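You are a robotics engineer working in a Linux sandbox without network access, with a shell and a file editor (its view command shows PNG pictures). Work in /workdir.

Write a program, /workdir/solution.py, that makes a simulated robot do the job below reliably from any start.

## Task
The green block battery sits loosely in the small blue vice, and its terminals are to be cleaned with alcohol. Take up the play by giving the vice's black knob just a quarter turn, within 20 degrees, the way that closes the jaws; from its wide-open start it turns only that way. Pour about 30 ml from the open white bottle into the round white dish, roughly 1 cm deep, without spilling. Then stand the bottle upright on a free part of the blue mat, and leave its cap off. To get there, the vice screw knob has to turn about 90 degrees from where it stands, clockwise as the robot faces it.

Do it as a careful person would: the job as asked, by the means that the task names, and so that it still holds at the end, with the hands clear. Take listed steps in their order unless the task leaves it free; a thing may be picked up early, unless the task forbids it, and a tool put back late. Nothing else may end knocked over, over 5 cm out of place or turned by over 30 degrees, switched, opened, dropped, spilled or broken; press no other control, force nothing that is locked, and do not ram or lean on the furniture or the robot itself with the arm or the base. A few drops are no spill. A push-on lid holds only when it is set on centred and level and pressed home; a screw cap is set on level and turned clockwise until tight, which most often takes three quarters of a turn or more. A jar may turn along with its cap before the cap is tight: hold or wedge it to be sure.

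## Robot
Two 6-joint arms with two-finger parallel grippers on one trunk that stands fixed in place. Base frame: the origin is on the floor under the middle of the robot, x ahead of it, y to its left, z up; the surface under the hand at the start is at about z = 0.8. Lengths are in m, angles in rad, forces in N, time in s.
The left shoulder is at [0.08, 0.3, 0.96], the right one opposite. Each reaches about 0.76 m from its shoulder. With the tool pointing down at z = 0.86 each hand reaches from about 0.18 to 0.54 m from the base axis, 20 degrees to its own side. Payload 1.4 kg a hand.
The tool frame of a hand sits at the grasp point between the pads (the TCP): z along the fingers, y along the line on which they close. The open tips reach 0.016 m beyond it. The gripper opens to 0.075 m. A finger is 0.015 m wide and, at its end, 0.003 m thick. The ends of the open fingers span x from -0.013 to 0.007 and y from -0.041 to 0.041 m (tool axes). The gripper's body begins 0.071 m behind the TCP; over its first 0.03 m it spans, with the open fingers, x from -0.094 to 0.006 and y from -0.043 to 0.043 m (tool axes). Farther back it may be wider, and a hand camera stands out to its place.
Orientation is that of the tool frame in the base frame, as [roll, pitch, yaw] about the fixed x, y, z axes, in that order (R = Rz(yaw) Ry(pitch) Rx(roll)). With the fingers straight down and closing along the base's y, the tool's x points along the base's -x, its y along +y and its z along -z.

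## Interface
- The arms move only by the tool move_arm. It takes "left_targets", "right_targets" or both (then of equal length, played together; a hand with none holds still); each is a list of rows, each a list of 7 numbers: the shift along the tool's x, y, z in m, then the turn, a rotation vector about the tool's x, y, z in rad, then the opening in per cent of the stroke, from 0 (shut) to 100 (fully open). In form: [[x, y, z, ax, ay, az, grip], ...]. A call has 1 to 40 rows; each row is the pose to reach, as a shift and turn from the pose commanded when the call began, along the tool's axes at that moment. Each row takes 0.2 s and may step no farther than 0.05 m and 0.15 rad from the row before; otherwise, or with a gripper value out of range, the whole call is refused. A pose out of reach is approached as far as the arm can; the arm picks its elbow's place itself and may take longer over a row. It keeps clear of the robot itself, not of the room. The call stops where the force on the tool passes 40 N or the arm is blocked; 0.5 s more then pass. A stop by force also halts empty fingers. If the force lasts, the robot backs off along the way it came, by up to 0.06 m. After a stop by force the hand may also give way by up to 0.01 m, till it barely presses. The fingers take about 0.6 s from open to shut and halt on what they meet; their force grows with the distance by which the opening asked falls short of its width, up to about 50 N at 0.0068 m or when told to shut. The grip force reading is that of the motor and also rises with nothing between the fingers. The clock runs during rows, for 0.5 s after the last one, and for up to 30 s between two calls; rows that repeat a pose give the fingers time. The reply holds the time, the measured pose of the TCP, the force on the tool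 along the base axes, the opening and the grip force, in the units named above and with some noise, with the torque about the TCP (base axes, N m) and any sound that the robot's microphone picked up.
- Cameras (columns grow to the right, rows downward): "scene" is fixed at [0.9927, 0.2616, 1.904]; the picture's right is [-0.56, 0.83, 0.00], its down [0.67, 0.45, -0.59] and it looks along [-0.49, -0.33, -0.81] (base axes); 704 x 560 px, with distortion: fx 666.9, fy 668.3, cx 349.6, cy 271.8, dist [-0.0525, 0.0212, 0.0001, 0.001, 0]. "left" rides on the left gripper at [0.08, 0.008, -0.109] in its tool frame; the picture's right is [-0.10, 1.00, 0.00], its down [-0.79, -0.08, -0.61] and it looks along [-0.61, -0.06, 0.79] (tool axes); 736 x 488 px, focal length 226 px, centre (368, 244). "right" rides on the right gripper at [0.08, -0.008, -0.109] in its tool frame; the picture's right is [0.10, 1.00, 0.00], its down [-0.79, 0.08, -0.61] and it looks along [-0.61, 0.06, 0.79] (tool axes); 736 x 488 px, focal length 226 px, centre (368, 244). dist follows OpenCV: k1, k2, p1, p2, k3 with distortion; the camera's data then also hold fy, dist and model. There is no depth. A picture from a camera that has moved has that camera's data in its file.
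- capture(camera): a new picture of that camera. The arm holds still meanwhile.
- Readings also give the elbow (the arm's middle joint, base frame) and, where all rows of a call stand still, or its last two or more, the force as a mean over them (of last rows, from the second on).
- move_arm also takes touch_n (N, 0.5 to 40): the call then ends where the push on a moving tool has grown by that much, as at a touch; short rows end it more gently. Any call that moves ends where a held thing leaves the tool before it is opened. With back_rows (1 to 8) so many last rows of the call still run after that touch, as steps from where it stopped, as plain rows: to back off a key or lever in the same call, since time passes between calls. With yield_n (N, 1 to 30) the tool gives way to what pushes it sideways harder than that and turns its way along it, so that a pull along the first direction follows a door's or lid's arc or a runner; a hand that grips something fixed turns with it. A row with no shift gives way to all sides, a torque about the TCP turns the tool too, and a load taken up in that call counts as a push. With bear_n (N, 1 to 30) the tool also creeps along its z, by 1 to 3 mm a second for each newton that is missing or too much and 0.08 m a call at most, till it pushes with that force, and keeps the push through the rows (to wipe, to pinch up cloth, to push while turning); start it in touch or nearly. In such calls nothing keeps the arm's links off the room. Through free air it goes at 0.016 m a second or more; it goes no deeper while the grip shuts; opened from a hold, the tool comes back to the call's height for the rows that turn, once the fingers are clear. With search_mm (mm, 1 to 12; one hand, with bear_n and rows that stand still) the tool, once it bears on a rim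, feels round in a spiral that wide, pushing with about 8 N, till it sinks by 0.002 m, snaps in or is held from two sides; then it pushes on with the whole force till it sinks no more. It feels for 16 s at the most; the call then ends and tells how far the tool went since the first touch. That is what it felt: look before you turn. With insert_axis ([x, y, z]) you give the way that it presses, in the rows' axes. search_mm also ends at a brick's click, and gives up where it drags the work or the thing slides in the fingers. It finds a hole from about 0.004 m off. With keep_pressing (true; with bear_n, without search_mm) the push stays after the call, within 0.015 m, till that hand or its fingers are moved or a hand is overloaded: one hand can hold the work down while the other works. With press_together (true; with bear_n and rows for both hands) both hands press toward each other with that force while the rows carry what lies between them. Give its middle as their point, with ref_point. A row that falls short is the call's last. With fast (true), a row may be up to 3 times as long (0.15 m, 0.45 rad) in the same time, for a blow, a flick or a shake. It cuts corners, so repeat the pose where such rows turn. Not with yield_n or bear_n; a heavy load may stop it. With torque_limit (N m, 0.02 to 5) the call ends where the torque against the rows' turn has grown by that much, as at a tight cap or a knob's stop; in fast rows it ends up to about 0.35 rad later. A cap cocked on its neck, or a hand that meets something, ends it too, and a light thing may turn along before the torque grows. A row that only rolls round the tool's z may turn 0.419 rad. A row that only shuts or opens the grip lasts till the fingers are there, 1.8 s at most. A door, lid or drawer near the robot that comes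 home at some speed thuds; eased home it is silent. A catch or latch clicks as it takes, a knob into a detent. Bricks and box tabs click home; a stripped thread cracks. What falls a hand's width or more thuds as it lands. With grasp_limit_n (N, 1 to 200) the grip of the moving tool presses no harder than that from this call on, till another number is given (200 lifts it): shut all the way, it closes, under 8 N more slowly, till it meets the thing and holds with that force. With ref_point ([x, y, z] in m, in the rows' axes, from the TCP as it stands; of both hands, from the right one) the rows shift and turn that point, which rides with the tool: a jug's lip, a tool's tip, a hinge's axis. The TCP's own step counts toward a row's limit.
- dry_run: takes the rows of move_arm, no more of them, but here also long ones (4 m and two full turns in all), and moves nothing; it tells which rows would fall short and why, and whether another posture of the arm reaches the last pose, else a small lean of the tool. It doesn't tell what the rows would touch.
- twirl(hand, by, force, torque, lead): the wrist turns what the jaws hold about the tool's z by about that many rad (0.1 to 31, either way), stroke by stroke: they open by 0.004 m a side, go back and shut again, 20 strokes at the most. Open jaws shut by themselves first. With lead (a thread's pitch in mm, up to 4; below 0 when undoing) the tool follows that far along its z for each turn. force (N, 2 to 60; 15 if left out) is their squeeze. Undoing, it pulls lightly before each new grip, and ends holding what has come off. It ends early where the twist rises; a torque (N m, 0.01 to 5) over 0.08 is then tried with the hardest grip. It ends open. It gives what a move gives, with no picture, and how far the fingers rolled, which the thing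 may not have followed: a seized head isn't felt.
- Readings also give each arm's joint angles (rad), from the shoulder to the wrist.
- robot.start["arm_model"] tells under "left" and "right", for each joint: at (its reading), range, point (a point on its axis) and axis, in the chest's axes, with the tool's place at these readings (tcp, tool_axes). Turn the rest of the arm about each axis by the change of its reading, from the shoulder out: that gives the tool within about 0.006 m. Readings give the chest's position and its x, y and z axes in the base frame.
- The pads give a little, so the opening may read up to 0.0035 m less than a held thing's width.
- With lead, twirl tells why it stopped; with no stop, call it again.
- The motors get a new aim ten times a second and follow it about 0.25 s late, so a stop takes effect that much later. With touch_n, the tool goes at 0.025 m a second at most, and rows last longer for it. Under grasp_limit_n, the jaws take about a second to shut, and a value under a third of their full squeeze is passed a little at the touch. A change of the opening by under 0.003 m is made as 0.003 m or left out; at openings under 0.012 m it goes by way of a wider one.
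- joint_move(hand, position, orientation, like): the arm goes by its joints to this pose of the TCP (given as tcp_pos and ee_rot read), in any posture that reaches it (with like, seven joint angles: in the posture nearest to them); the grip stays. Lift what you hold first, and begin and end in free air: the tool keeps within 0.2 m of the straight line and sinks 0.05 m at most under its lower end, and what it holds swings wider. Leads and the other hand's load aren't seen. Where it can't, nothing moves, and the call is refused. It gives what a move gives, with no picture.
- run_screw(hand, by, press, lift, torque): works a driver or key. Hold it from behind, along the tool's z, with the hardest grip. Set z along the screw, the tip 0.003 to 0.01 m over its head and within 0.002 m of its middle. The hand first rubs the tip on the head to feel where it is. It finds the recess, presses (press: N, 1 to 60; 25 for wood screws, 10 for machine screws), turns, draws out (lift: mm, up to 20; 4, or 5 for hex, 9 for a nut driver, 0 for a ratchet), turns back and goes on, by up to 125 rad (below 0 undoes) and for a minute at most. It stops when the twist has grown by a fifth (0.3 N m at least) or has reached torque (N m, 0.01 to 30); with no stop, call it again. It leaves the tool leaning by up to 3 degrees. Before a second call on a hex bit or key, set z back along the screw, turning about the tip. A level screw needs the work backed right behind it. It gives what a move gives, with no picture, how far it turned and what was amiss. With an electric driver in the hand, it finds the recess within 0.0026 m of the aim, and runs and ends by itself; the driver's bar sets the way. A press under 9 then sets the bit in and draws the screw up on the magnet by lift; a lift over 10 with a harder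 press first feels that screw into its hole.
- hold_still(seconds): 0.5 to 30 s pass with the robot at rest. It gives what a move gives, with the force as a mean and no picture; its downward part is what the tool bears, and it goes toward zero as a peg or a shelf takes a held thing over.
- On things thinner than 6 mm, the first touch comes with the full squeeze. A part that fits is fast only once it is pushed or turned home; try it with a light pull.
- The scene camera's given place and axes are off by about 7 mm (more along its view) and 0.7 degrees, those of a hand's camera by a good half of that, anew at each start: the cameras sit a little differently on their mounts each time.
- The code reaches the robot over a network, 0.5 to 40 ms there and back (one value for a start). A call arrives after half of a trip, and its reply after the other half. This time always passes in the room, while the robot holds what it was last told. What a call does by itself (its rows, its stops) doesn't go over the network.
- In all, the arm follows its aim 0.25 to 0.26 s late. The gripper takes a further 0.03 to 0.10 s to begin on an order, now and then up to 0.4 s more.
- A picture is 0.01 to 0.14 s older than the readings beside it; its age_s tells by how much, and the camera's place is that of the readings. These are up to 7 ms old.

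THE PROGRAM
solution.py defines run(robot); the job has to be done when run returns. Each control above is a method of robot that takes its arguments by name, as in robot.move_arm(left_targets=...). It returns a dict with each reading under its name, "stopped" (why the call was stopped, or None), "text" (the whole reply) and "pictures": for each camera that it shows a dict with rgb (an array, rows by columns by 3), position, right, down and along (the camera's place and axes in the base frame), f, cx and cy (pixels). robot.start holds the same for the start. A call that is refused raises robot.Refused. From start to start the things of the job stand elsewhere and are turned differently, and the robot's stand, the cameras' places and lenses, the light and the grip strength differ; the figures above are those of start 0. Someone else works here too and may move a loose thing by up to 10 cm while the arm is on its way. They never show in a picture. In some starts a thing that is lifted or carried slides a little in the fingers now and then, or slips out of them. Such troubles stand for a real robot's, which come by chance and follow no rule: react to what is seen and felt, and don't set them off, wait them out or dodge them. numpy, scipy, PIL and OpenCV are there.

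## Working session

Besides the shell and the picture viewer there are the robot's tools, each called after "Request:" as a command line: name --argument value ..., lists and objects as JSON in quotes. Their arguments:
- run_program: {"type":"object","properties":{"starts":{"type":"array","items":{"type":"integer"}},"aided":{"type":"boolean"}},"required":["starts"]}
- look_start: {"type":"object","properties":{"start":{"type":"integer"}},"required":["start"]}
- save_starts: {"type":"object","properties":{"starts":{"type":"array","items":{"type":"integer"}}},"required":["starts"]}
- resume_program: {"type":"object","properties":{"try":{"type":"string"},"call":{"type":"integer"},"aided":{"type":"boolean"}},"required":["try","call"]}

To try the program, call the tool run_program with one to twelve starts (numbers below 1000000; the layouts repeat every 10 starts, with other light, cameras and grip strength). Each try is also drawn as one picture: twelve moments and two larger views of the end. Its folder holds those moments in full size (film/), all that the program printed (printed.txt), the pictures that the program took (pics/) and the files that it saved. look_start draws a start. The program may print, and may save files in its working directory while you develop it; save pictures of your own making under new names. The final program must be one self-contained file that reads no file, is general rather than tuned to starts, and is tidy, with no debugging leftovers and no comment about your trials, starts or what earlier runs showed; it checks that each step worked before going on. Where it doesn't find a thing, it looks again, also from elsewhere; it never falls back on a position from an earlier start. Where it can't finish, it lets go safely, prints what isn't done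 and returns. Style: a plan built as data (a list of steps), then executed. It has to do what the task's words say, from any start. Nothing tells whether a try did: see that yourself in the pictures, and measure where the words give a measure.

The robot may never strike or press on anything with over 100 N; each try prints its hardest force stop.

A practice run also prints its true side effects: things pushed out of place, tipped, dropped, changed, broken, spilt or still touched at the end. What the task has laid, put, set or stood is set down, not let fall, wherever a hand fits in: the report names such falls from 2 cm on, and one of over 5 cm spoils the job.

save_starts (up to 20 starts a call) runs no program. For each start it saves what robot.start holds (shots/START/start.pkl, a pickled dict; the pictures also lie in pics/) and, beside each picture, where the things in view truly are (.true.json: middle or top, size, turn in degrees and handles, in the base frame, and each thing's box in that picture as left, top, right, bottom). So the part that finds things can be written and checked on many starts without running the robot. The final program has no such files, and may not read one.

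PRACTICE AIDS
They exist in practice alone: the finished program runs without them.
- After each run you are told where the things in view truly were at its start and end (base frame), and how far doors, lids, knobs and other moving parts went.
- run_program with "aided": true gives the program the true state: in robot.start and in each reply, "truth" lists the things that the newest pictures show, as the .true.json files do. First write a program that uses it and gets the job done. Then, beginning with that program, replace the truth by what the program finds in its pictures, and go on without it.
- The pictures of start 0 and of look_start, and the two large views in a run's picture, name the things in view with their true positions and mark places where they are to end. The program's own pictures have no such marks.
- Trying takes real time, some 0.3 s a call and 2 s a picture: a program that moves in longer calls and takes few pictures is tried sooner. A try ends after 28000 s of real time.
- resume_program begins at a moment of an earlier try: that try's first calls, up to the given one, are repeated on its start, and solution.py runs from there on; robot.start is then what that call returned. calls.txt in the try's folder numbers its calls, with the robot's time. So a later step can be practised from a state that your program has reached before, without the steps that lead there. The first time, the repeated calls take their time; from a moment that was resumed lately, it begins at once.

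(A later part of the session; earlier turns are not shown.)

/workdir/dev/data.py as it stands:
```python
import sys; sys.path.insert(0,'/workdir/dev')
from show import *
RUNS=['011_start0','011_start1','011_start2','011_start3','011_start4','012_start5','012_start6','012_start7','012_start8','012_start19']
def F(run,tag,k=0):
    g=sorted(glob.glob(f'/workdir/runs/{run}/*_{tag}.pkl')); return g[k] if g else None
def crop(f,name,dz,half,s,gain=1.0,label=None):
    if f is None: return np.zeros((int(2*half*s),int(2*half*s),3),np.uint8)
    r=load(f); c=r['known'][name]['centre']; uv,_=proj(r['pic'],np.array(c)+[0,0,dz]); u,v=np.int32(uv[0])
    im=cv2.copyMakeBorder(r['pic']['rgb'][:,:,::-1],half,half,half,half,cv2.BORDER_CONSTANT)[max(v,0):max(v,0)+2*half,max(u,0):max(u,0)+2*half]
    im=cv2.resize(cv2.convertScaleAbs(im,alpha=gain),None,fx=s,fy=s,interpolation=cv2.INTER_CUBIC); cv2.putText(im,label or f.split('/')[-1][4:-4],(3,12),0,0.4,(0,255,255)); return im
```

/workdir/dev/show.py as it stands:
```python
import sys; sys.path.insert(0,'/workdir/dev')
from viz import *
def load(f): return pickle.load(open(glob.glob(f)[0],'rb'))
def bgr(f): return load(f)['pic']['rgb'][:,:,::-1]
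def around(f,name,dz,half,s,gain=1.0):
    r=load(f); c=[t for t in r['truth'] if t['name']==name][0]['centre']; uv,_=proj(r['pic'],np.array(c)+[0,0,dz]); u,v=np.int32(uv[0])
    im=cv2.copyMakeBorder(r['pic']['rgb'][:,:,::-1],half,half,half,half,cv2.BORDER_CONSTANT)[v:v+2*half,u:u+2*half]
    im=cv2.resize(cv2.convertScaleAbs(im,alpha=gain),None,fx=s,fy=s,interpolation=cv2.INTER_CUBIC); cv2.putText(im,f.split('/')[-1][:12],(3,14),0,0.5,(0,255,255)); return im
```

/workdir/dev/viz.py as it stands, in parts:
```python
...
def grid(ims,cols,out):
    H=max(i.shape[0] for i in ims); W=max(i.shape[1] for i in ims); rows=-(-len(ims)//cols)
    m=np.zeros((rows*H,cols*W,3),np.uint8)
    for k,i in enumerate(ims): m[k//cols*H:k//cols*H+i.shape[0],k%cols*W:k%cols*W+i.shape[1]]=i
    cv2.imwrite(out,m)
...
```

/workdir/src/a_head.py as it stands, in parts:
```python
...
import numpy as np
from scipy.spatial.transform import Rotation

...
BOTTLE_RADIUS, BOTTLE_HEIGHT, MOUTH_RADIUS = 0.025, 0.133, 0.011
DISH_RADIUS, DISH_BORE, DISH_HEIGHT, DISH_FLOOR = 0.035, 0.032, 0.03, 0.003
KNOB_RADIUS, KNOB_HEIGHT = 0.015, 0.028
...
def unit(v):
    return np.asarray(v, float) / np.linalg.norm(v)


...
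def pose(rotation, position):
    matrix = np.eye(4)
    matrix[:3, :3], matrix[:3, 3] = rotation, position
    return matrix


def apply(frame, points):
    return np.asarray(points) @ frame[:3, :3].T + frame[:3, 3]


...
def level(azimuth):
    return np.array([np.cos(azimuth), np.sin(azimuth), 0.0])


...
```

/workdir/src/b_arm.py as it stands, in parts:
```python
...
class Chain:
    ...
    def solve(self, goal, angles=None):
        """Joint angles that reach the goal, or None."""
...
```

View /tmp/a.png

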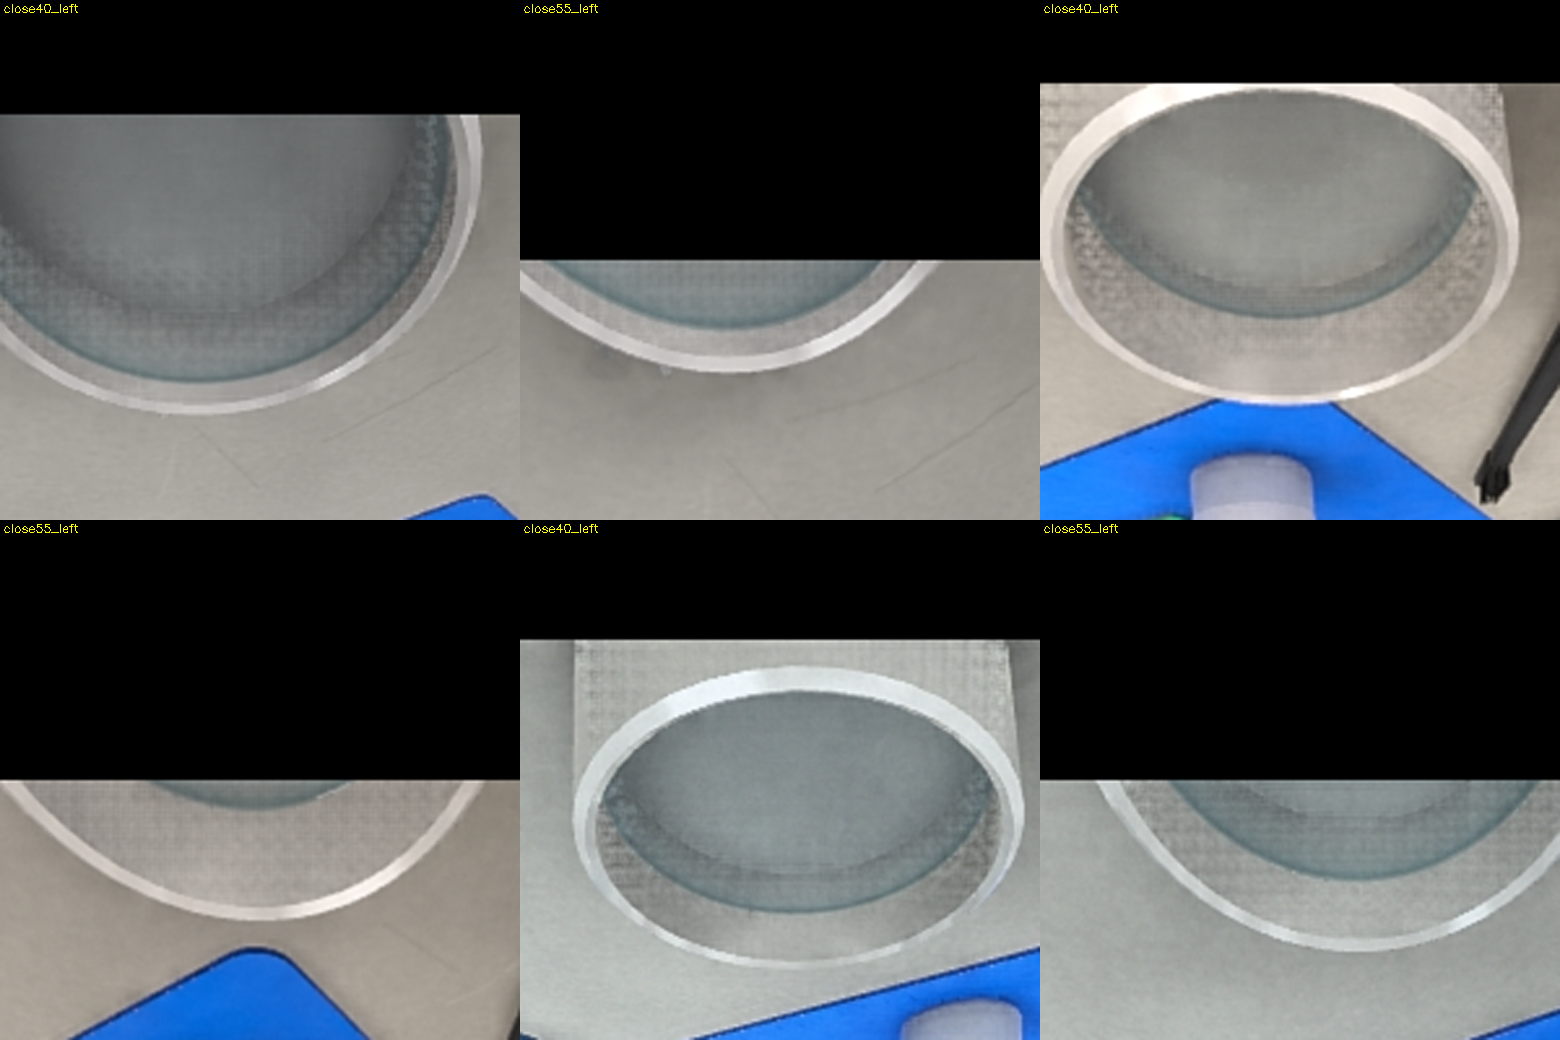

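View /tmp/b.png

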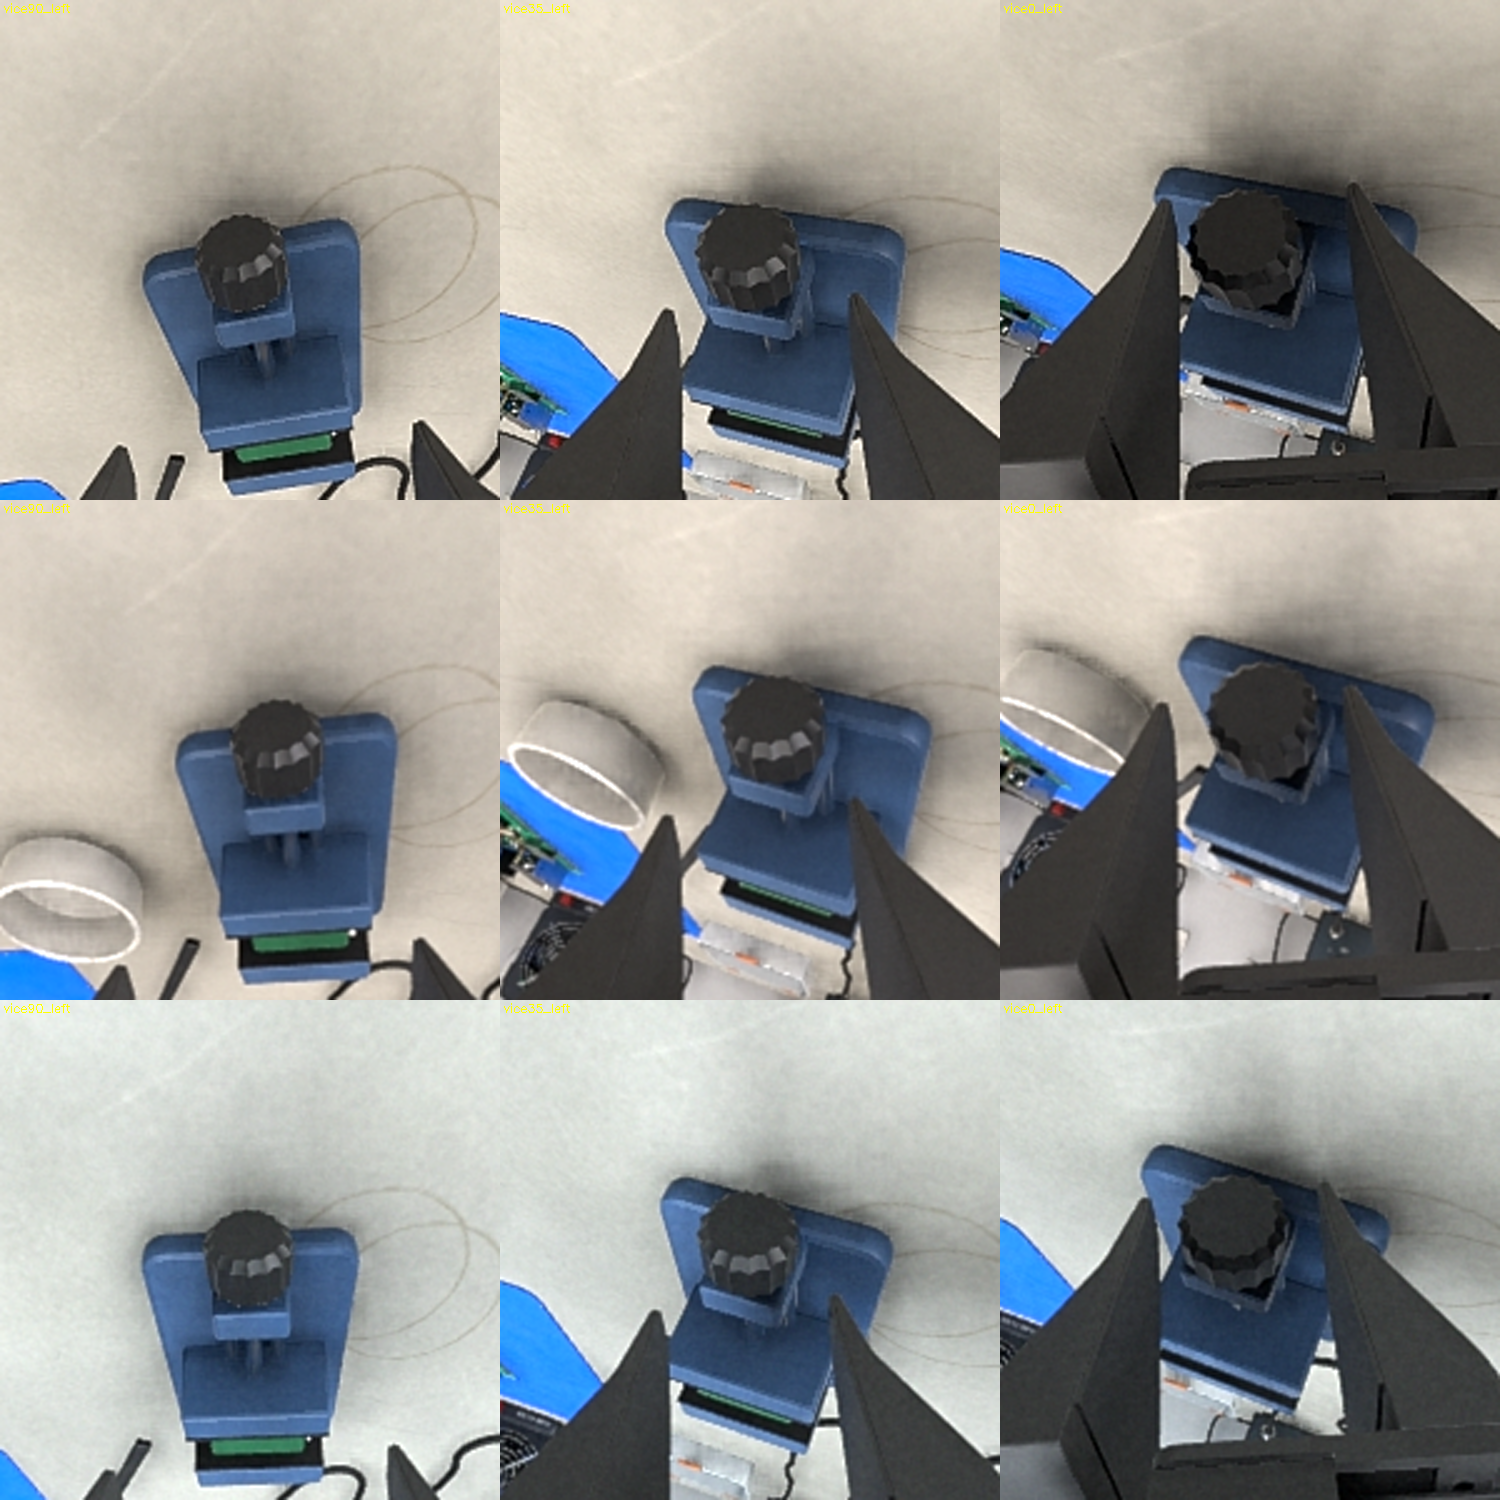

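```bash
cd /workdir; sed -i 's/^from scipy.spatial.transform import Rotation/from scipy.spatial import ConvexHull\nfrom scipy.spatial.transform import Rotation/' src/a_head.py
cat > src/c_see.py <<'EOF'

# ---------------------------------------------------------------- pictures and shapes

class Picture:
    """A picture as planes of brightness, blueness and greenness, all logarithmic."""

    def __init__(self, data, tool=None):
        self.frame = pose(np.column_stack([data["right"], data["down"], data["along"]]), data["position"])
        self.tool = tool
        self.focal = np.array([data["f"], data.get("fy", data["f"])])
        self.centre = np.array([data["cx"], data["cy"]]) - 0.5
        self.dist = data.get("dist", np.zeros(5))
        smooth = cv2.GaussianBlur(data["rgb"].astype(np.float32), (0, 0), 0.6)
        red, green, blue = cv2.split(np.log(smooth + 12))
        self.planes = np.dstack([(red + green + blue) / 3, blue - red, green - (red + blue) / 2])

    @property
    def eye(self):
        return self.frame[:3, 3]

    def project(self, points):
        local = (points - self.eye) @ self.frame[:3, :3]
        flat = local[..., :2] / np.maximum(local[..., 2:], 0.01)
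        square = np.minimum((flat ** 2).sum(-1, keepdims=True), 4)
        return self.centre + self.focal * flat * (1 + self.dist[0] * square + self.dist[1] * square ** 2)

    def sample(self, pixels):
        """The planes at pixels (rows, columns, 2); NaN outside the picture and where it is blanked."""
        return cv2.remap(self.planes, pixels.astype(np.float32), None, cv2.INTER_LINEAR,
                         borderValue=(np.nan,) * 3)

    def blank(self, points):
        """Leave out what a convex body with these corners hides."""
        mask = np.zeros(self.planes.shape[:2], np.uint8)
        cv2.fillConvexPoly(mask, cv2.convexHull(np.int32(self.project(points))), 1)
        self.planes[cv2.dilate(mask, np.ones((7, 7))) > 0] = np.nan


def box(xs, ys, zs):
    return np.array(list(itertools.product(xs, ys, zs)))


def drum(*rings, count=32):
    """Corners of a round body about z with rings (radius, height)."""
    return np.array([radius * level(angle) + Z * height for radius, height in rings
                     for angle in np.linspace(0, 2 * np.pi, count, endpoint=False)])


class Shape:
    """A thing as convex parts (corners, colour); colours are planes less those of the table."""

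    def __init__(self, parts, spacing=0.003, is_round=True):
        self.corners = [corners for corners, _ in parts]
        self.faces = [np.unique(ConvexHull(corners).equations.round(9), axis=0) for corners in self.corners]
        self.colours = np.array([colour for _, colour in parts] + [(0, 0, 0)], float)
        self.spacing, self.is_round = spacing, is_round

    def part_seen(self, eye, targets):
        """Index of the part that each ray meets first; the last index stands for none."""
        depths = []
        for faces in self.faces:
            rate = (targets - eye) @ faces[:, :3].T + 1e-12
            crossing = -(faces[:, :3] @ eye + faces[:, 3]) / rate
            enter = np.where(rate < 0, crossing, -np.inf).max(1)
            depths.append(np.where(enter < np.where(rate > 0, crossing, np.inf).min(1), enter, np.inf))
        return np.argmin(depths + [np.full(len(targets), 1e9)], axis=0)

    def outline(self, eye):
        """Points on the edges that show from the eye, the way out of the part there, and the colour step."""
        along = unit(self.corners[0].mean(0) - eye)
        right = unit(np.cross(along, [0.01, 0.02, 1]))
        axes = np.column_stack([right, np.cross(along, right), along])
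        points, tangents, owners = [], [], []
        for index, corners in enumerate(self.corners):
            local = (corners - eye) @ axes
            order = cv2.convexHull(np.float32(100 * local[:, :2] / local[:, 2:]), returnPoints=False)[:, 0]
            loop = corners[np.append(order, order[0])]
            sides = np.diff(loop, axis=0)
            lengths = np.linalg.norm(sides, axis=1)
            starts = np.cumsum(lengths) - lengths
            marks = np.arange(self.spacing / 2, lengths.sum(), self.spacing)
            side = np.searchsorted(starts, marks) - 1
            tangents.append(sides[side] / lengths[side, None])
            points.append(loop[side] + tangents[-1] * (marks - starts[side])[:, None])
            owners.append(np.full(len(marks), index))
        points, tangents, owners = map(np.concatenate, (points, tangents, owners))
        outward = np.cross(tangents, points - eye)
        outward /= np.linalg.norm(outward, axis=1, keepdims=True)
        inner, outer = (self.part_seen(eye, points + outward * side) for side in (-0.0004, 0.0004))
        steps = self.colours[inner] - self.colours[outer]
        shown = (inner == owners) & steps.any(1)
        return points[shown], tangents[shown], steps[shown]


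WHITE, BLUE, BLACK, GREEN = (0.05, 0, 0), (-0.7, 0.9, 0), (-1.1, 0.1, 0), (-0.7, 0.4, 0.55)

BOTTLE = Shape([(drum((0.023, 0), (0.025, 0.002), (0.025, 0.081)), WHITE),
                (drum((0.025, 0.081), (0.025, 0.09)), BLUE),
                (drum((0.025, 0.09), (0.025, 0.1), (0.022, 0.108), (0.014, 0.117)), WHITE),
                (drum((0.0145, 0.117), (0.0145, 0.12)), BLUE),
                (drum((0.012, 0.12), (0.012, BOTTLE_HEIGHT)), WHITE)])
DISH = Shape([(drum((DISH_RADIUS, 0), (DISH_RADIUS, DISH_HEIGHT - 0.0002), count=48), WHITE),
              (drum((DISH_RADIUS, DISH_HEIGHT - 0.0002), (DISH_RADIUS, DISH_HEIGHT), count=48), (0.25, 0, 0)),
              (drum((DISH_BORE, DISH_HEIGHT), (DISH_BORE, DISH_HEIGHT + 0.0001), count=48), (0, 0, 0))])
CAP = Shape([(drum((0.015, 0), (0.015, 0.016)), BLUE)])
VICE = Shape([(np.vstack([box((0.011, 0.131), (-0.036, 0.036), (0, 0.008)),
                          box((0.017, 0.125), (-0.042, 0.042), (0, 0.008))]), BLUE),
              (drum((KNOB_RADIUS, -0.008), (KNOB_RADIUS, 0.008))[:, [2, 1, 0]] + Z * KNOB_HEIGHT, BLACK),
              (box((0.013, 0.027), (-0.014, 0.014), (0.008, 0.04)), BLUE),
              (box((0.058, 0.072), (-0.03, 0.03), (0.008, 0.052)), BLUE),
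              (box((0.072, 0.075), (-0.03, 0.03), (0.022, 0.052)), BLACK),
              (box((0.08, 0.097), (-0.022, 0.024), (0.021, 0.047)), GREEN),
              (box((0.103, 0.106), (-0.03, 0.03), (0.022, 0.052)), BLACK),
              (box((0.106, 0.12), (-0.03, 0.03), (0.008, 0.052)), BLUE)], spacing=0.004, is_round=False)


# ---------------------------------------------------------------- fitting shapes to pictures

def traced(picture, shape, frame):
    """The shape's outline at that pose: points in its own frame, pixels, outward normals, colour steps."""
    points, tangents, steps = shape.outline(apply(np.linalg.inv(frame), picture.eye))
    pixels = picture.project(apply(frame, points))
    ahead = picture.project(apply(frame, points + 1e-4 * tangents)) - pixels
    normals = ahead[:, ::-1] * [1, -1] / (np.linalg.norm(ahead, axis=1, keepdims=True) + 1e-9)
    return points, pixels, normals, steps


def likeness(seen, steps):
    """How well seen colour steps (point, trial, plane) match the expected ones: 1 and more is a good edge."""
    size = np.linalg.norm(steps, axis=1)[:, None]
    along = np.einsum("ptc,pc->pt", seen, steps) / size
    strength = np.linalg.norm(seen, axis=2) + 1e-6
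    return np.where(size < 0.1, strength / 0.12, along * np.abs(along) / strength / (0.4 * size))


def fit(picture, shape, place, spread, start=None, reaches=(7, 5, 4, 3, 2, 2)):
    """Parameters for which the shape at place(parameters) lies on the picture's edges, and how well."""
    values = np.zeros(len(spread)) if start is None else start.copy()
    for reach in reaches:
        points, pixels, normals, steps = traced(picture, shape, place(values))
        offsets = np.arange(-reach - 1.5, reach + 1.6, 0.5)
        profiles = picture.sample(pixels[:, None] + normals[:, None] * offsets[:, None])
        match = likeness(profiles[:, :-4] - profiles[:, 4:], steps)
        visible = ~np.isnan(match).any(1)
        match = np.nan_to_num(match) * visible[:, None]
        before, here, after = match[:, :-2], match[:, 1:-1], match[:, 2:]
        merit = np.tanh(np.maximum(here, 0)) * ((here >= before) & (here > after))
        best = np.arange(len(points)), (merit * np.exp(-0.7 * (offsets[3:-3] / reach) ** 2)).argmax(1)
        bend = np.maximum(2 * here[best] - before[best] - after[best], 1e-6)
        found = offsets[3:-3][best[1]] + np.clip(0.25 * (after[best] - before[best]) / bend, -0.25, 0.25)
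        trust = np.where(np.linalg.norm(steps, axis=1) < 0.1, 0.4, 1.0) * visible
        slopes = np.column_stack([((picture.project(apply(place(values + 0.01 * nudge), points)) - pixels)
                                   * normals).sum(1) / 0.01 for nudge in np.diag(spread)])
        change = np.zeros(len(spread))
        for _ in range(4):
            weights = 0.5 * trust * merit[best] / (1 + ((found - slopes @ change) / (0.3 * reach)) ** 2)
            change = np.linalg.solve(slopes.T @ (weights[:, None] * slopes) + np.eye(len(spread)),
                                     slopes.T @ (weights * found) - values / spread)
        values = values + change * spread
    agreed = merit[best] * np.exp(-0.5 * (found - slopes @ change) ** 2)
    return values, (trust * agreed).sum() / max(trust.sum(), 0.5 * len(trust))
EOF
cat > dev/lib.py <<'EOF'
import sys; sys.path.insert(0,'/workdir/dev')
from data import *
import time,json
np.set_printoptions(precision=4,suppress=True,linewidth=200)
import os
for _f in ('a_head','b_arm','c_see','d_plan'): exec(open(f'/workdir/src/{_f}.py').read())
def show_fit(data,picture,shape,frame,s=3,half=100,gain=1.0,text=''):
    pts,pix,nor,st=traced(picture,shape,frame)
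    im=cv2.resize(cv2.convertScaleAbs(data['rgb'][:,:,::-1],alpha=gain),None,fx=s,fy=s,interpolation=cv2.INTER_CUBIC)
    m=cv2.resize(np.uint8(np.isnan(picture.planes[:,:,0])),None,fx=s,fy=s,interpolation=cv2.INTER_NEAREST)>0
    im[m]=im[m]*0.7+np.array([0,0,40])
    for p,k in zip(pix,st):
        cv2.circle(im,tuple(np.int32(((p+.5)*s-.5)*8)),8,(0,0,255) if np.linalg.norm(k)>0.1 else (0,255,255),-1,cv2.LINE_AA,3)
    u,v=np.int32((pix.min(0)+pix.max(0))/2*s); h=int(half*s); u=int(np.clip(u,0,im.shape[1])); v=int(np.clip(v,0,im.shape[0]))
    im=cv2.copyMakeBorder(im,h,h,h,h,cv2.BORDER_CONSTANT)[v:v+2*h,u:u+2*h].copy(); cv2.putText(im,text,(3,14),0,0.45,(0,255,255)); return im
EOF
python - <<'EOF'
import sys; sys.path.insert(0,'/workdir/dev')
from lib import *
# fingertips over 20 starts
res={}
for side in('left','right'):
  rows=[]
  for s in range(20):
    st=pickle.load(open(f'shots/{s}/start.pkl','rb'))
    T=pose(Rotation.from_euler('xyz',st[side+'_ee_rot']).as_matrix(),st[side+'_tcp_pos']); p=Picture(st['pictures'][side])
    pred=p.project(apply(T,[[0.007,-0.039,0.016],[0.007,0.039,0.016]]))
    L=p.planes[:,:,0]; out=[]
    for u,v in np.int32(pred):
        w=L[v-22:v+26,u-22:u+23]; dark=np.percentile(w[-8:],10); 
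        m=np.uint8(w<dark+0.55); n,lab=cv2.connectedComponents(m); k=np.bincount(lab[-1][lab[-1]>0]).argmax()
        ys,xs=np.nonzero(lab==k); top=ys.min(); out+=[xs[ys<=top+2].mean()+u-22,top+v-22]
    rows.append(np.array(out)-pred.ravel())
  rows=np.array(rows); print(side); print(rows.round(1)); print(np.median(rows,0),rows.std(0))
EOF
```

```text
left
[[  3.8  -0.4   1.7  -0.1]
 [ -3.   -2.4   0.7  -2.9]
 [  0.1  -0.1   0.3  -0.6]
 [ -9.6  -4.2   2.3   1.4]
 [ -4.    2.5   4.1   1.8]
 [  1.6   7.8  -0.6   9.2]
 [ -2.2   0.6  -3.5   1.1]
 [ -1.2   2.7 -12.    3.3]
 [ -5.2  -0.2   0.3  -0.8]
 [ -0.3   1.8   7.1   2.3]
 [  0.4   1.3  -1.8   0.5]
 [  4.5  -2.1   3.5  -1.5]
 [  4.3   6.2  -1.1   6.6]
 [ 12.9   4.5   3.    4.9]
 [  0.   -2.9   2.4  -3.3]
 [ -0.3  -1.2  -1.6  -0.8]
 [ -2.   -1.   -1.1  -1.5]
 [  1.9   0.2  -4.6   0.5]
 [ -3.8   2.8  -1.3   0.9]
 [ -6.6   7.2  -3.4   6.8]]
[-0.3263  0.3768 -0.1288  0.7089] [4.6531 3.2331 3.8811 3.2366]
right
[[ 0.7  2.2  2.7  1.8]
 [ 3.1 -1.8  3.  -1.3]
 [-1.6  1.7 -1.3  2.4]
 [ 0.3  0.2  3.5  2. ]
 [-2.4  2.  -1.8  2.7]
 [-8.4 -3.1 -4.8 -0.4]
 [-2.6 -0.6  1.8 -0. ]
 [-6.6  2.6 -6.4  2.4]
 [-4.5  4.  -4.6  3.7]
 [ 2.3 -3.1  7.6 -1.5]
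 [ 3.8  2.2 -0.5  0.8]
 [ 1.4  1.8  4.4  2.4]
 [-4.3 -1.9  1.2 -2.3]
 [-6.8 -1.9  0.3 -0.4]
 [ 4.6  8.4  3.1  9.1]
 [-2.2  1.7 -4.5  1.5]
 [ 4.4  0.5  8.1  2.1]
 [ 3.7  7.9 -1.7  7.7]
 [ 2.4  1.   5.2  2.6]
 [-2.5 -0.8 -4.5 -1.1]]
[-0.6653  1.3238  0.7443  1.8833] [3.9025 3.0337 4.1302 2.7684]
```

```bash
cd /workdir; python - <<'EOF'
import sys; sys.path.insert(0,'/workdir/dev')
from lib import *
for s,side in ((2,'left'),(15,'left'),(0,'right')):
    st=pickle.load(open(f'shots/{s}/start.pkl','rb'))
    T=pose(Rotation.from_euler('xyz',st[side+'_ee_rot']).as_matrix(),st[side+'_tcp_pos']); p=Picture(st['pictures'][side]); C=np.linalg.inv(T)@p.frame
    pred=p.project(apply(T,[[0.007,-0.039,0.016],[0.007,0.039,0.016]]))
    L=p.planes[:,:,0]; m=np.uint8(L<np.percentile(L[400:,330:400],50)+0.75); n,lab=cv2.connectedComponents(m); m=lab==lab[450,368]
    print(s,side,st[side+'_grip_width'])
    for k,(u,v) in enumerate(np.int32(pred)):
        sg=2*k-1; c=u
        for row in range(v+2,v+100,8):
            xs=np.nonzero(m[row])[0]; c=xs[np.abs(xs-c).argmin()]; a=b=c
            while m[row,a-1]: a-=1
            while m[row,b+1]: b+=1
            c=(a+b)//2
            inner,outer=(b+.5,a-.5) if sg<0 else (a-.5,b+.5)
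            ray=lambda uu:C[:3,:3]@np.array([*((np.array([uu,row])-p.centre)/p.focal),1])
            r=ray(inner); Pi=C[:3,3]+r*(sg*0.0375-C[1,3])/r[1]; r=ray(outer); Po=C[:3,3]+r*(0.006-C[0,3])/r[0]
            print('  ',sg,Pi,Po)
EOF
```

```text
2 left 0.075
   -1 [ 0.0047 -0.0375  0.0172] [ 0.006  -0.0415  0.0156]
   -1 [-0.0025 -0.0375  0.0184] [ 0.006  -0.0613  0.0093]
   -1 [-0.0167 -0.0375  0.0285] [ 0.006  -0.0673  0.0015]
   -1 [-0.0414 -0.0375  0.0502] [ 0.006  -0.0685 -0.0062]
   -1 [-0.0509 -0.0375  0.0503] [ 0.006  -0.0659 -0.0137]
   -1 [-0.0609 -0.0375  0.0503] [ 0.006  -0.0606 -0.0208]
   -1 [-0.0682 -0.0375  0.047 ] [ 0.006  -0.0559 -0.0273]
   -1 [-0.0907 -0.0375  0.0581] [ 0.006  -0.0562 -0.0327]
   -1 [-0.1036 -0.0375  0.0584] [ 0.006  -0.0585 -0.0376]
   -1 [-0.1124 -0.0375  0.0546] [ 0.006  -0.0601 -0.0422]
   -1 [-0.1213 -0.0375  0.0507] [ 0.006  -0.0622 -0.0465]
   -1 [-0.1063 -0.0375  0.0292] [ 0.006  -0.0636 -0.0505]
   -1 [-0.0777 -0.0375  0.0006] [ 0.006  -0.0636 -0.0544]
   1 [0.0044 0.0375 0.0191] [0.006  0.0416 0.0156]
   1 [-0.0007  0.0375  0.0176] [0.006  0.0434 0.0057]
   1 [-0.0059  0.0375  0.0161] [ 0.006   0.045  -0.0031]
   1 [-0.0094  0.0375  0.0119] [ 0.006   0.0474 -0.0112]
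   1 [-0.0148  0.0375  0.0102] [ 0.006   0.0506 -0.0186]
   1 [-0.0182  0.0375  0.006 ] [ 0.006   0.0534 -0.0253]
   1 [-0.0196  0.0375 -0.0003] [ 0.006   0.056  -0.0314]
   1 [-0.0229  0.0375 -0.0043] [ 0.006   0.0579 -0.0369]
   1 [-0.0241  0.0375 -0.0102] [ 0.006   0.0601 -0.042 ]
   1 [-0.0273  0.0375 -0.0139] [ 0.006   0.0613 -0.0466]
   1 [-0.0304  0.0375 -0.0176] [ 0.006   0.0618 -0.0508]
   1 [-0.0314  0.0375 -0.0229] [ 0.006   0.0618 -0.0546]
   1 [-0.0343  0.0375 -0.0264] [ 0.006   0.0616 -0.0582]
15 left 0.0751
   -1 [ 0.0043 -0.0375  0.0178] [ 0.006  -0.0427  0.0159]
   -1 [-0.0017 -0.0375  0.017 ] [ 0.006  -0.0683  0.0103]
   -1 [-0.0245 -0.0375  0.0385] [ 0.006  -0.0722  0.0022]
   -1 [-0.0326 -0.0375  0.0381] [ 0.006  -0.0731 -0.0055]
   -1 [-0.0435 -0.0375  0.0404] [ 0.006  -0.0684 -0.0132]
   -1 [-0.0527 -0.0375  0.04  ] [ 0.006  -0.063  -0.0204]
   -1 [-0.0685 -0.0375  0.0458] [ 0.006  -0.0575 -0.0269]
   -1 [-0.0908 -0.0375  0.0562] [ 0.006  -0.0589 -0.0323]
   -1 [-0.0949 -0.0375  0.0488] [ 0.006  -0.0606 -0.0373]
   -1 [-0.1122 -0.0375  0.0524] [ 0.006  -0.0627 -0.0419]
   -1 [-0.0987 -0.0375  0.0314] [ 0.006  -0.0642 -0.0463]
   -1 [-0.0668 -0.0375 -0.0006] [ 0.006  -0.0652 -0.0504]
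   -1 [-0.065  -0.0375 -0.009 ] [ 0.006  -0.0652 -0.0543]
   1 [0.0018 0.0375 0.0238] [0.006  0.0408 0.0159]
   1 [-0.0036  0.0375  0.0224] [0.006  0.0422 0.0062]
   1 [-0.0092  0.0375  0.0209] [ 0.006   0.0441 -0.0026]
   1 [-0.0128  0.0375  0.0164] [ 0.006   0.0462 -0.0106]
   1 [-0.0186  0.0375  0.0148] [ 0.006   0.0491 -0.018 ]
   1 [-0.0221  0.0375  0.0103] [ 0.006   0.0517 -0.0247]
   1 [-0.0232  0.0375  0.0033] [ 0.006   0.0546 -0.0308]
   1 [-0.0266  0.0375 -0.0009] [ 0.006   0.0567 -0.0363]
   1 [-0.0298  0.0375 -0.005 ] [ 0.006   0.0587 -0.0414]
   1 [-0.0306  0.0375 -0.0113] [ 0.006   0.0602 -0.0461]
   1 [-0.0338  0.0375 -0.0152] [ 0.006   0.0604 -0.0503]
   1 [-0.0369  0.0375 -0.019 ] [ 0.006   0.0603 -0.0542]
   1 [-0.0399  0.0375 -0.0228] [ 0.006   0.0605 -0.0578]
0 right 0.0751
   -1 [ 0.0079 -0.0375  0.0131] [ 0.006  -0.0389  0.0162]
   -1 [-0.0019 -0.0375  0.0196] [ 0.006  -0.0415  0.0061]
   -1 [-0.0073 -0.0375  0.0181] [ 0.006  -0.0427 -0.0027]
   -1 [-0.0129 -0.0375  0.0166] [ 0.006  -0.0444 -0.0107]
   -1 [-0.0165 -0.0375  0.0122] [ 0.006  -0.0473 -0.0181]
   -1 [-0.02   -0.0375  0.0079] [ 0.006  -0.0499 -0.0248]
   -1 [-0.0235 -0.0375  0.0036] [ 0.006  -0.0528 -0.031 ]
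   -1 [-0.0246 -0.0375 -0.0029] [ 0.006  -0.0549 -0.0366]
   -1 [-0.0279 -0.0375 -0.0069] [ 0.006  -0.0569 -0.0417]
   -1 [-0.0312 -0.0375 -0.0108] [ 0.006  -0.0588 -0.0464]
   -1 [-0.032  -0.0375 -0.0166] [ 0.006  -0.0601 -0.0507]
   -1 [-0.0351 -0.0375 -0.0203] [ 0.006  -0.0931 -0.0572]
   -1 [-0.0382 -0.0375 -0.024 ] [ 0.006  -0.0608 -0.0583]
   1 [0.0098 0.0375 0.0091] [0.006  0.042  0.0159]
   1 [0.0021 0.0375 0.0117] [0.006  0.0438 0.0069]
   1 [-0.0025  0.0375  0.0092] [ 0.006   0.0454 -0.0013]
   1 [-0.0072  0.0375  0.0066] [ 0.006   0.0468 -0.0088]
   1 [-0.0105  0.0375  0.0023] [ 0.006   0.0493 -0.0155]
   1 [-0.0137  0.0375 -0.0018] [ 0.006   0.0516 -0.0217]
   1 [-0.0169  0.0375 -0.0059] [ 0.006   0.0543 -0.0274]
   1 [-0.0185  0.0375 -0.0113] [ 0.006   0.0563 -0.0327]
   1 [-0.0216  0.0375 -0.0152] [ 0.006   0.0586 -0.0377]
   1 [-0.0246  0.0375 -0.019 ] [ 0.006   0.0608 -0.0423]
   1 [-0.0275  0.0375 -0.0227] [ 0.006   0.0624 -0.0466]
   1 [-0.0304  0.0375 -0.0264] [ 0.006   0.0639 -0.0507]
   1 [-0.0317  0.0375 -0.0311] [ 0.006   0.0652 -0.0545]
```

```bash
cd /workdir; python - <<'EOF'
import re
s=open('src/c_see.py').read()
s=s.replace('''

# ---------------------------------------------------------------- fitting''','''


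def fingers(opening):
    """The ends of the two fingers in the tool frame."""
    end = np.vstack([box((-0.01, 0.007), (0, 0.003), (0.016,)), box((-0.027, 0.006), (0, 0.009), (-0.013,))])
    return Shape([((end + Y * opening / 2) * [1, side, 1], BLACK) for side in (-1, 1)], spacing=0.0015)


def hand_bodies(opening):
    """Corners of convex bodies that cover the hand, in the tool frame."""
    tip = box((-0.013, 0.007), (0, 0.004), (0.016,))
    middle = box((-0.028, 0.007), (0, 0.011), (-0.013,))
    root = box((-0.06, 0.007), (0, 0.03), (-0.06,))
    bodies = [(np.vstack(pair) + Y * opening / 2) * [1, side, 1]
              for pair in ((tip, middle), (middle, root)) for side in (-1, 1)]
    return bodies + [box((-0.094, 0.007), (-0.06, 0.06), (-0.056, -0.1))]


# ---------------------------------------------------------------- fitting''',1)
s=s.replace("is_round=False)\n\n\n\n","is_round=False)\n\n\n")
open('src/c_see.py','w').write(s)
EOF
python - <<'EOF'
import sys; sys.path.insert(0,'/workdir/dev')
from lib import *
ims=[]
for side in('left','right'):
  rows=[]
  for s in range(20):
    st=pickle.load(open(f'shots/{s}/start.pkl','rb'))
    T=pose(Rotation.from_euler('xyz',st[side+'_ee_rot']).as_matrix(),st[side+'_tcp_pos']); p=Picture(st['pictures'][side])
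    Fg=fingers(0.075); place=lambda v:T@pose(np.eye(3),v); t0=time.time()
    v,q=fit(p,Fg,place,np.full(3,0.005),reaches=(14,10,7,5,3,2,2)); rows.append([*v*1000,q,time.time()-t0])
    if side=='left' and s<15 or side=='right' and s<5:
        if s%2:
            for b in hand_bodies(0.075): p.blank(apply(place(v),b))
        ims.append(show_fit(st['pictures'][side],p,Fg,place(v),s=1.7,half=105,text=f'{s} {q:.2f}')[60:300])
  rows=np.array(rows); print(rows.round(2)); print(rows.mean(0),rows.std(0))
grid(ims,4,'/tmp/a.png')
EOF
```

```text
[[-1.28  1.69  0.23  0.56  0.01]
 [ 3.53 -0.38 -2.77  0.42  0.01]
 [ 0.08  0.21 -0.82  0.36  0.01]
 [-1.99  2.02 -0.98  0.34  0.01]
 [ 3.4   0.12 -9.69  0.47  0.01]
 [-5.87 -0.76 -2.79  0.35  0.01]
 [-1.21 -1.89 -0.28  0.33  0.01]
 [-7.43 -4.98  7.06  0.49  0.01]
 [ 3.57 -1.32 -6.75  0.34  0.01]
 [ 2.53  2.13 -7.38  0.42  0.01]
 [-1.75 -0.44 -0.86  0.51  0.01]
 [ 0.09  2.47 -0.1   0.39  0.01]
 [-6.81  0.45  1.41  0.39  0.01]
 [-2.78  1.83 -4.21  0.37  0.01]
 [ 2.81  0.96 -2.08  0.51  0.01]
 [-0.19 -0.69  1.14  0.39  0.01]
 [ 1.14 -0.71 -1.47  0.39  0.01]
 [-4.04 -1.21  4.36  0.48  0.01]
 [ 1.1  -1.31 -4.39  0.43  0.01]
 [-1.34 -3.03 -6.24  0.38  0.01]]
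[-0.8215 -0.2419 -1.8308  0.4164  0.0097] [3.2573 1.8069 3.8703 0.0636 0.0004]
[[ 0.33  1.26 -3.82  0.57  0.01]
 [ 0.85  2.   -1.72  0.48  0.01]
 [-1.12 -1.09 -2.8   0.52  0.01]
 [ 1.35  1.01 -4.61  0.54  0.01]
 [-0.98 -1.21 -3.22  0.54  0.01]
 [ 2.3  -4.57 -4.45  0.51  0.02]
 [ 2.41 -0.46 -5.43  0.52  0.02]
 [-1.69 -3.72 -2.95  0.55  0.01]
 [-2.56 -2.37 -2.64  0.55  0.01]
 [ 4.27  2.53 -5.68  0.5   0.01]
 [-3.22  1.89  2.67  0.55  0.01]
 [ 1.13  1.83 -4.72  0.54  0.01]
 [ 4.17 -0.9  -5.74  0.54  0.01]
 [ 4.01 -2.21 -7.53  0.52  0.01]
 [-4.9   2.93 -4.98  0.5   0.01]
 [-2.52 -1.58  0.48  0.55  0.01]
 [ 1.9   3.69 -5.56  0.5   0.01]
 [-7.21  1.34 -1.01  0.5   0.01]
 [ 1.19  2.42 -5.83  0.49  0.01]
 [-0.86 -1.73  0.11  0.53  0.01]]
[-0.0574  0.0527 -3.4709  0.5243  0.011 ] [2.9736 2.2814 2.4813 0.0242 0.002 ]
```

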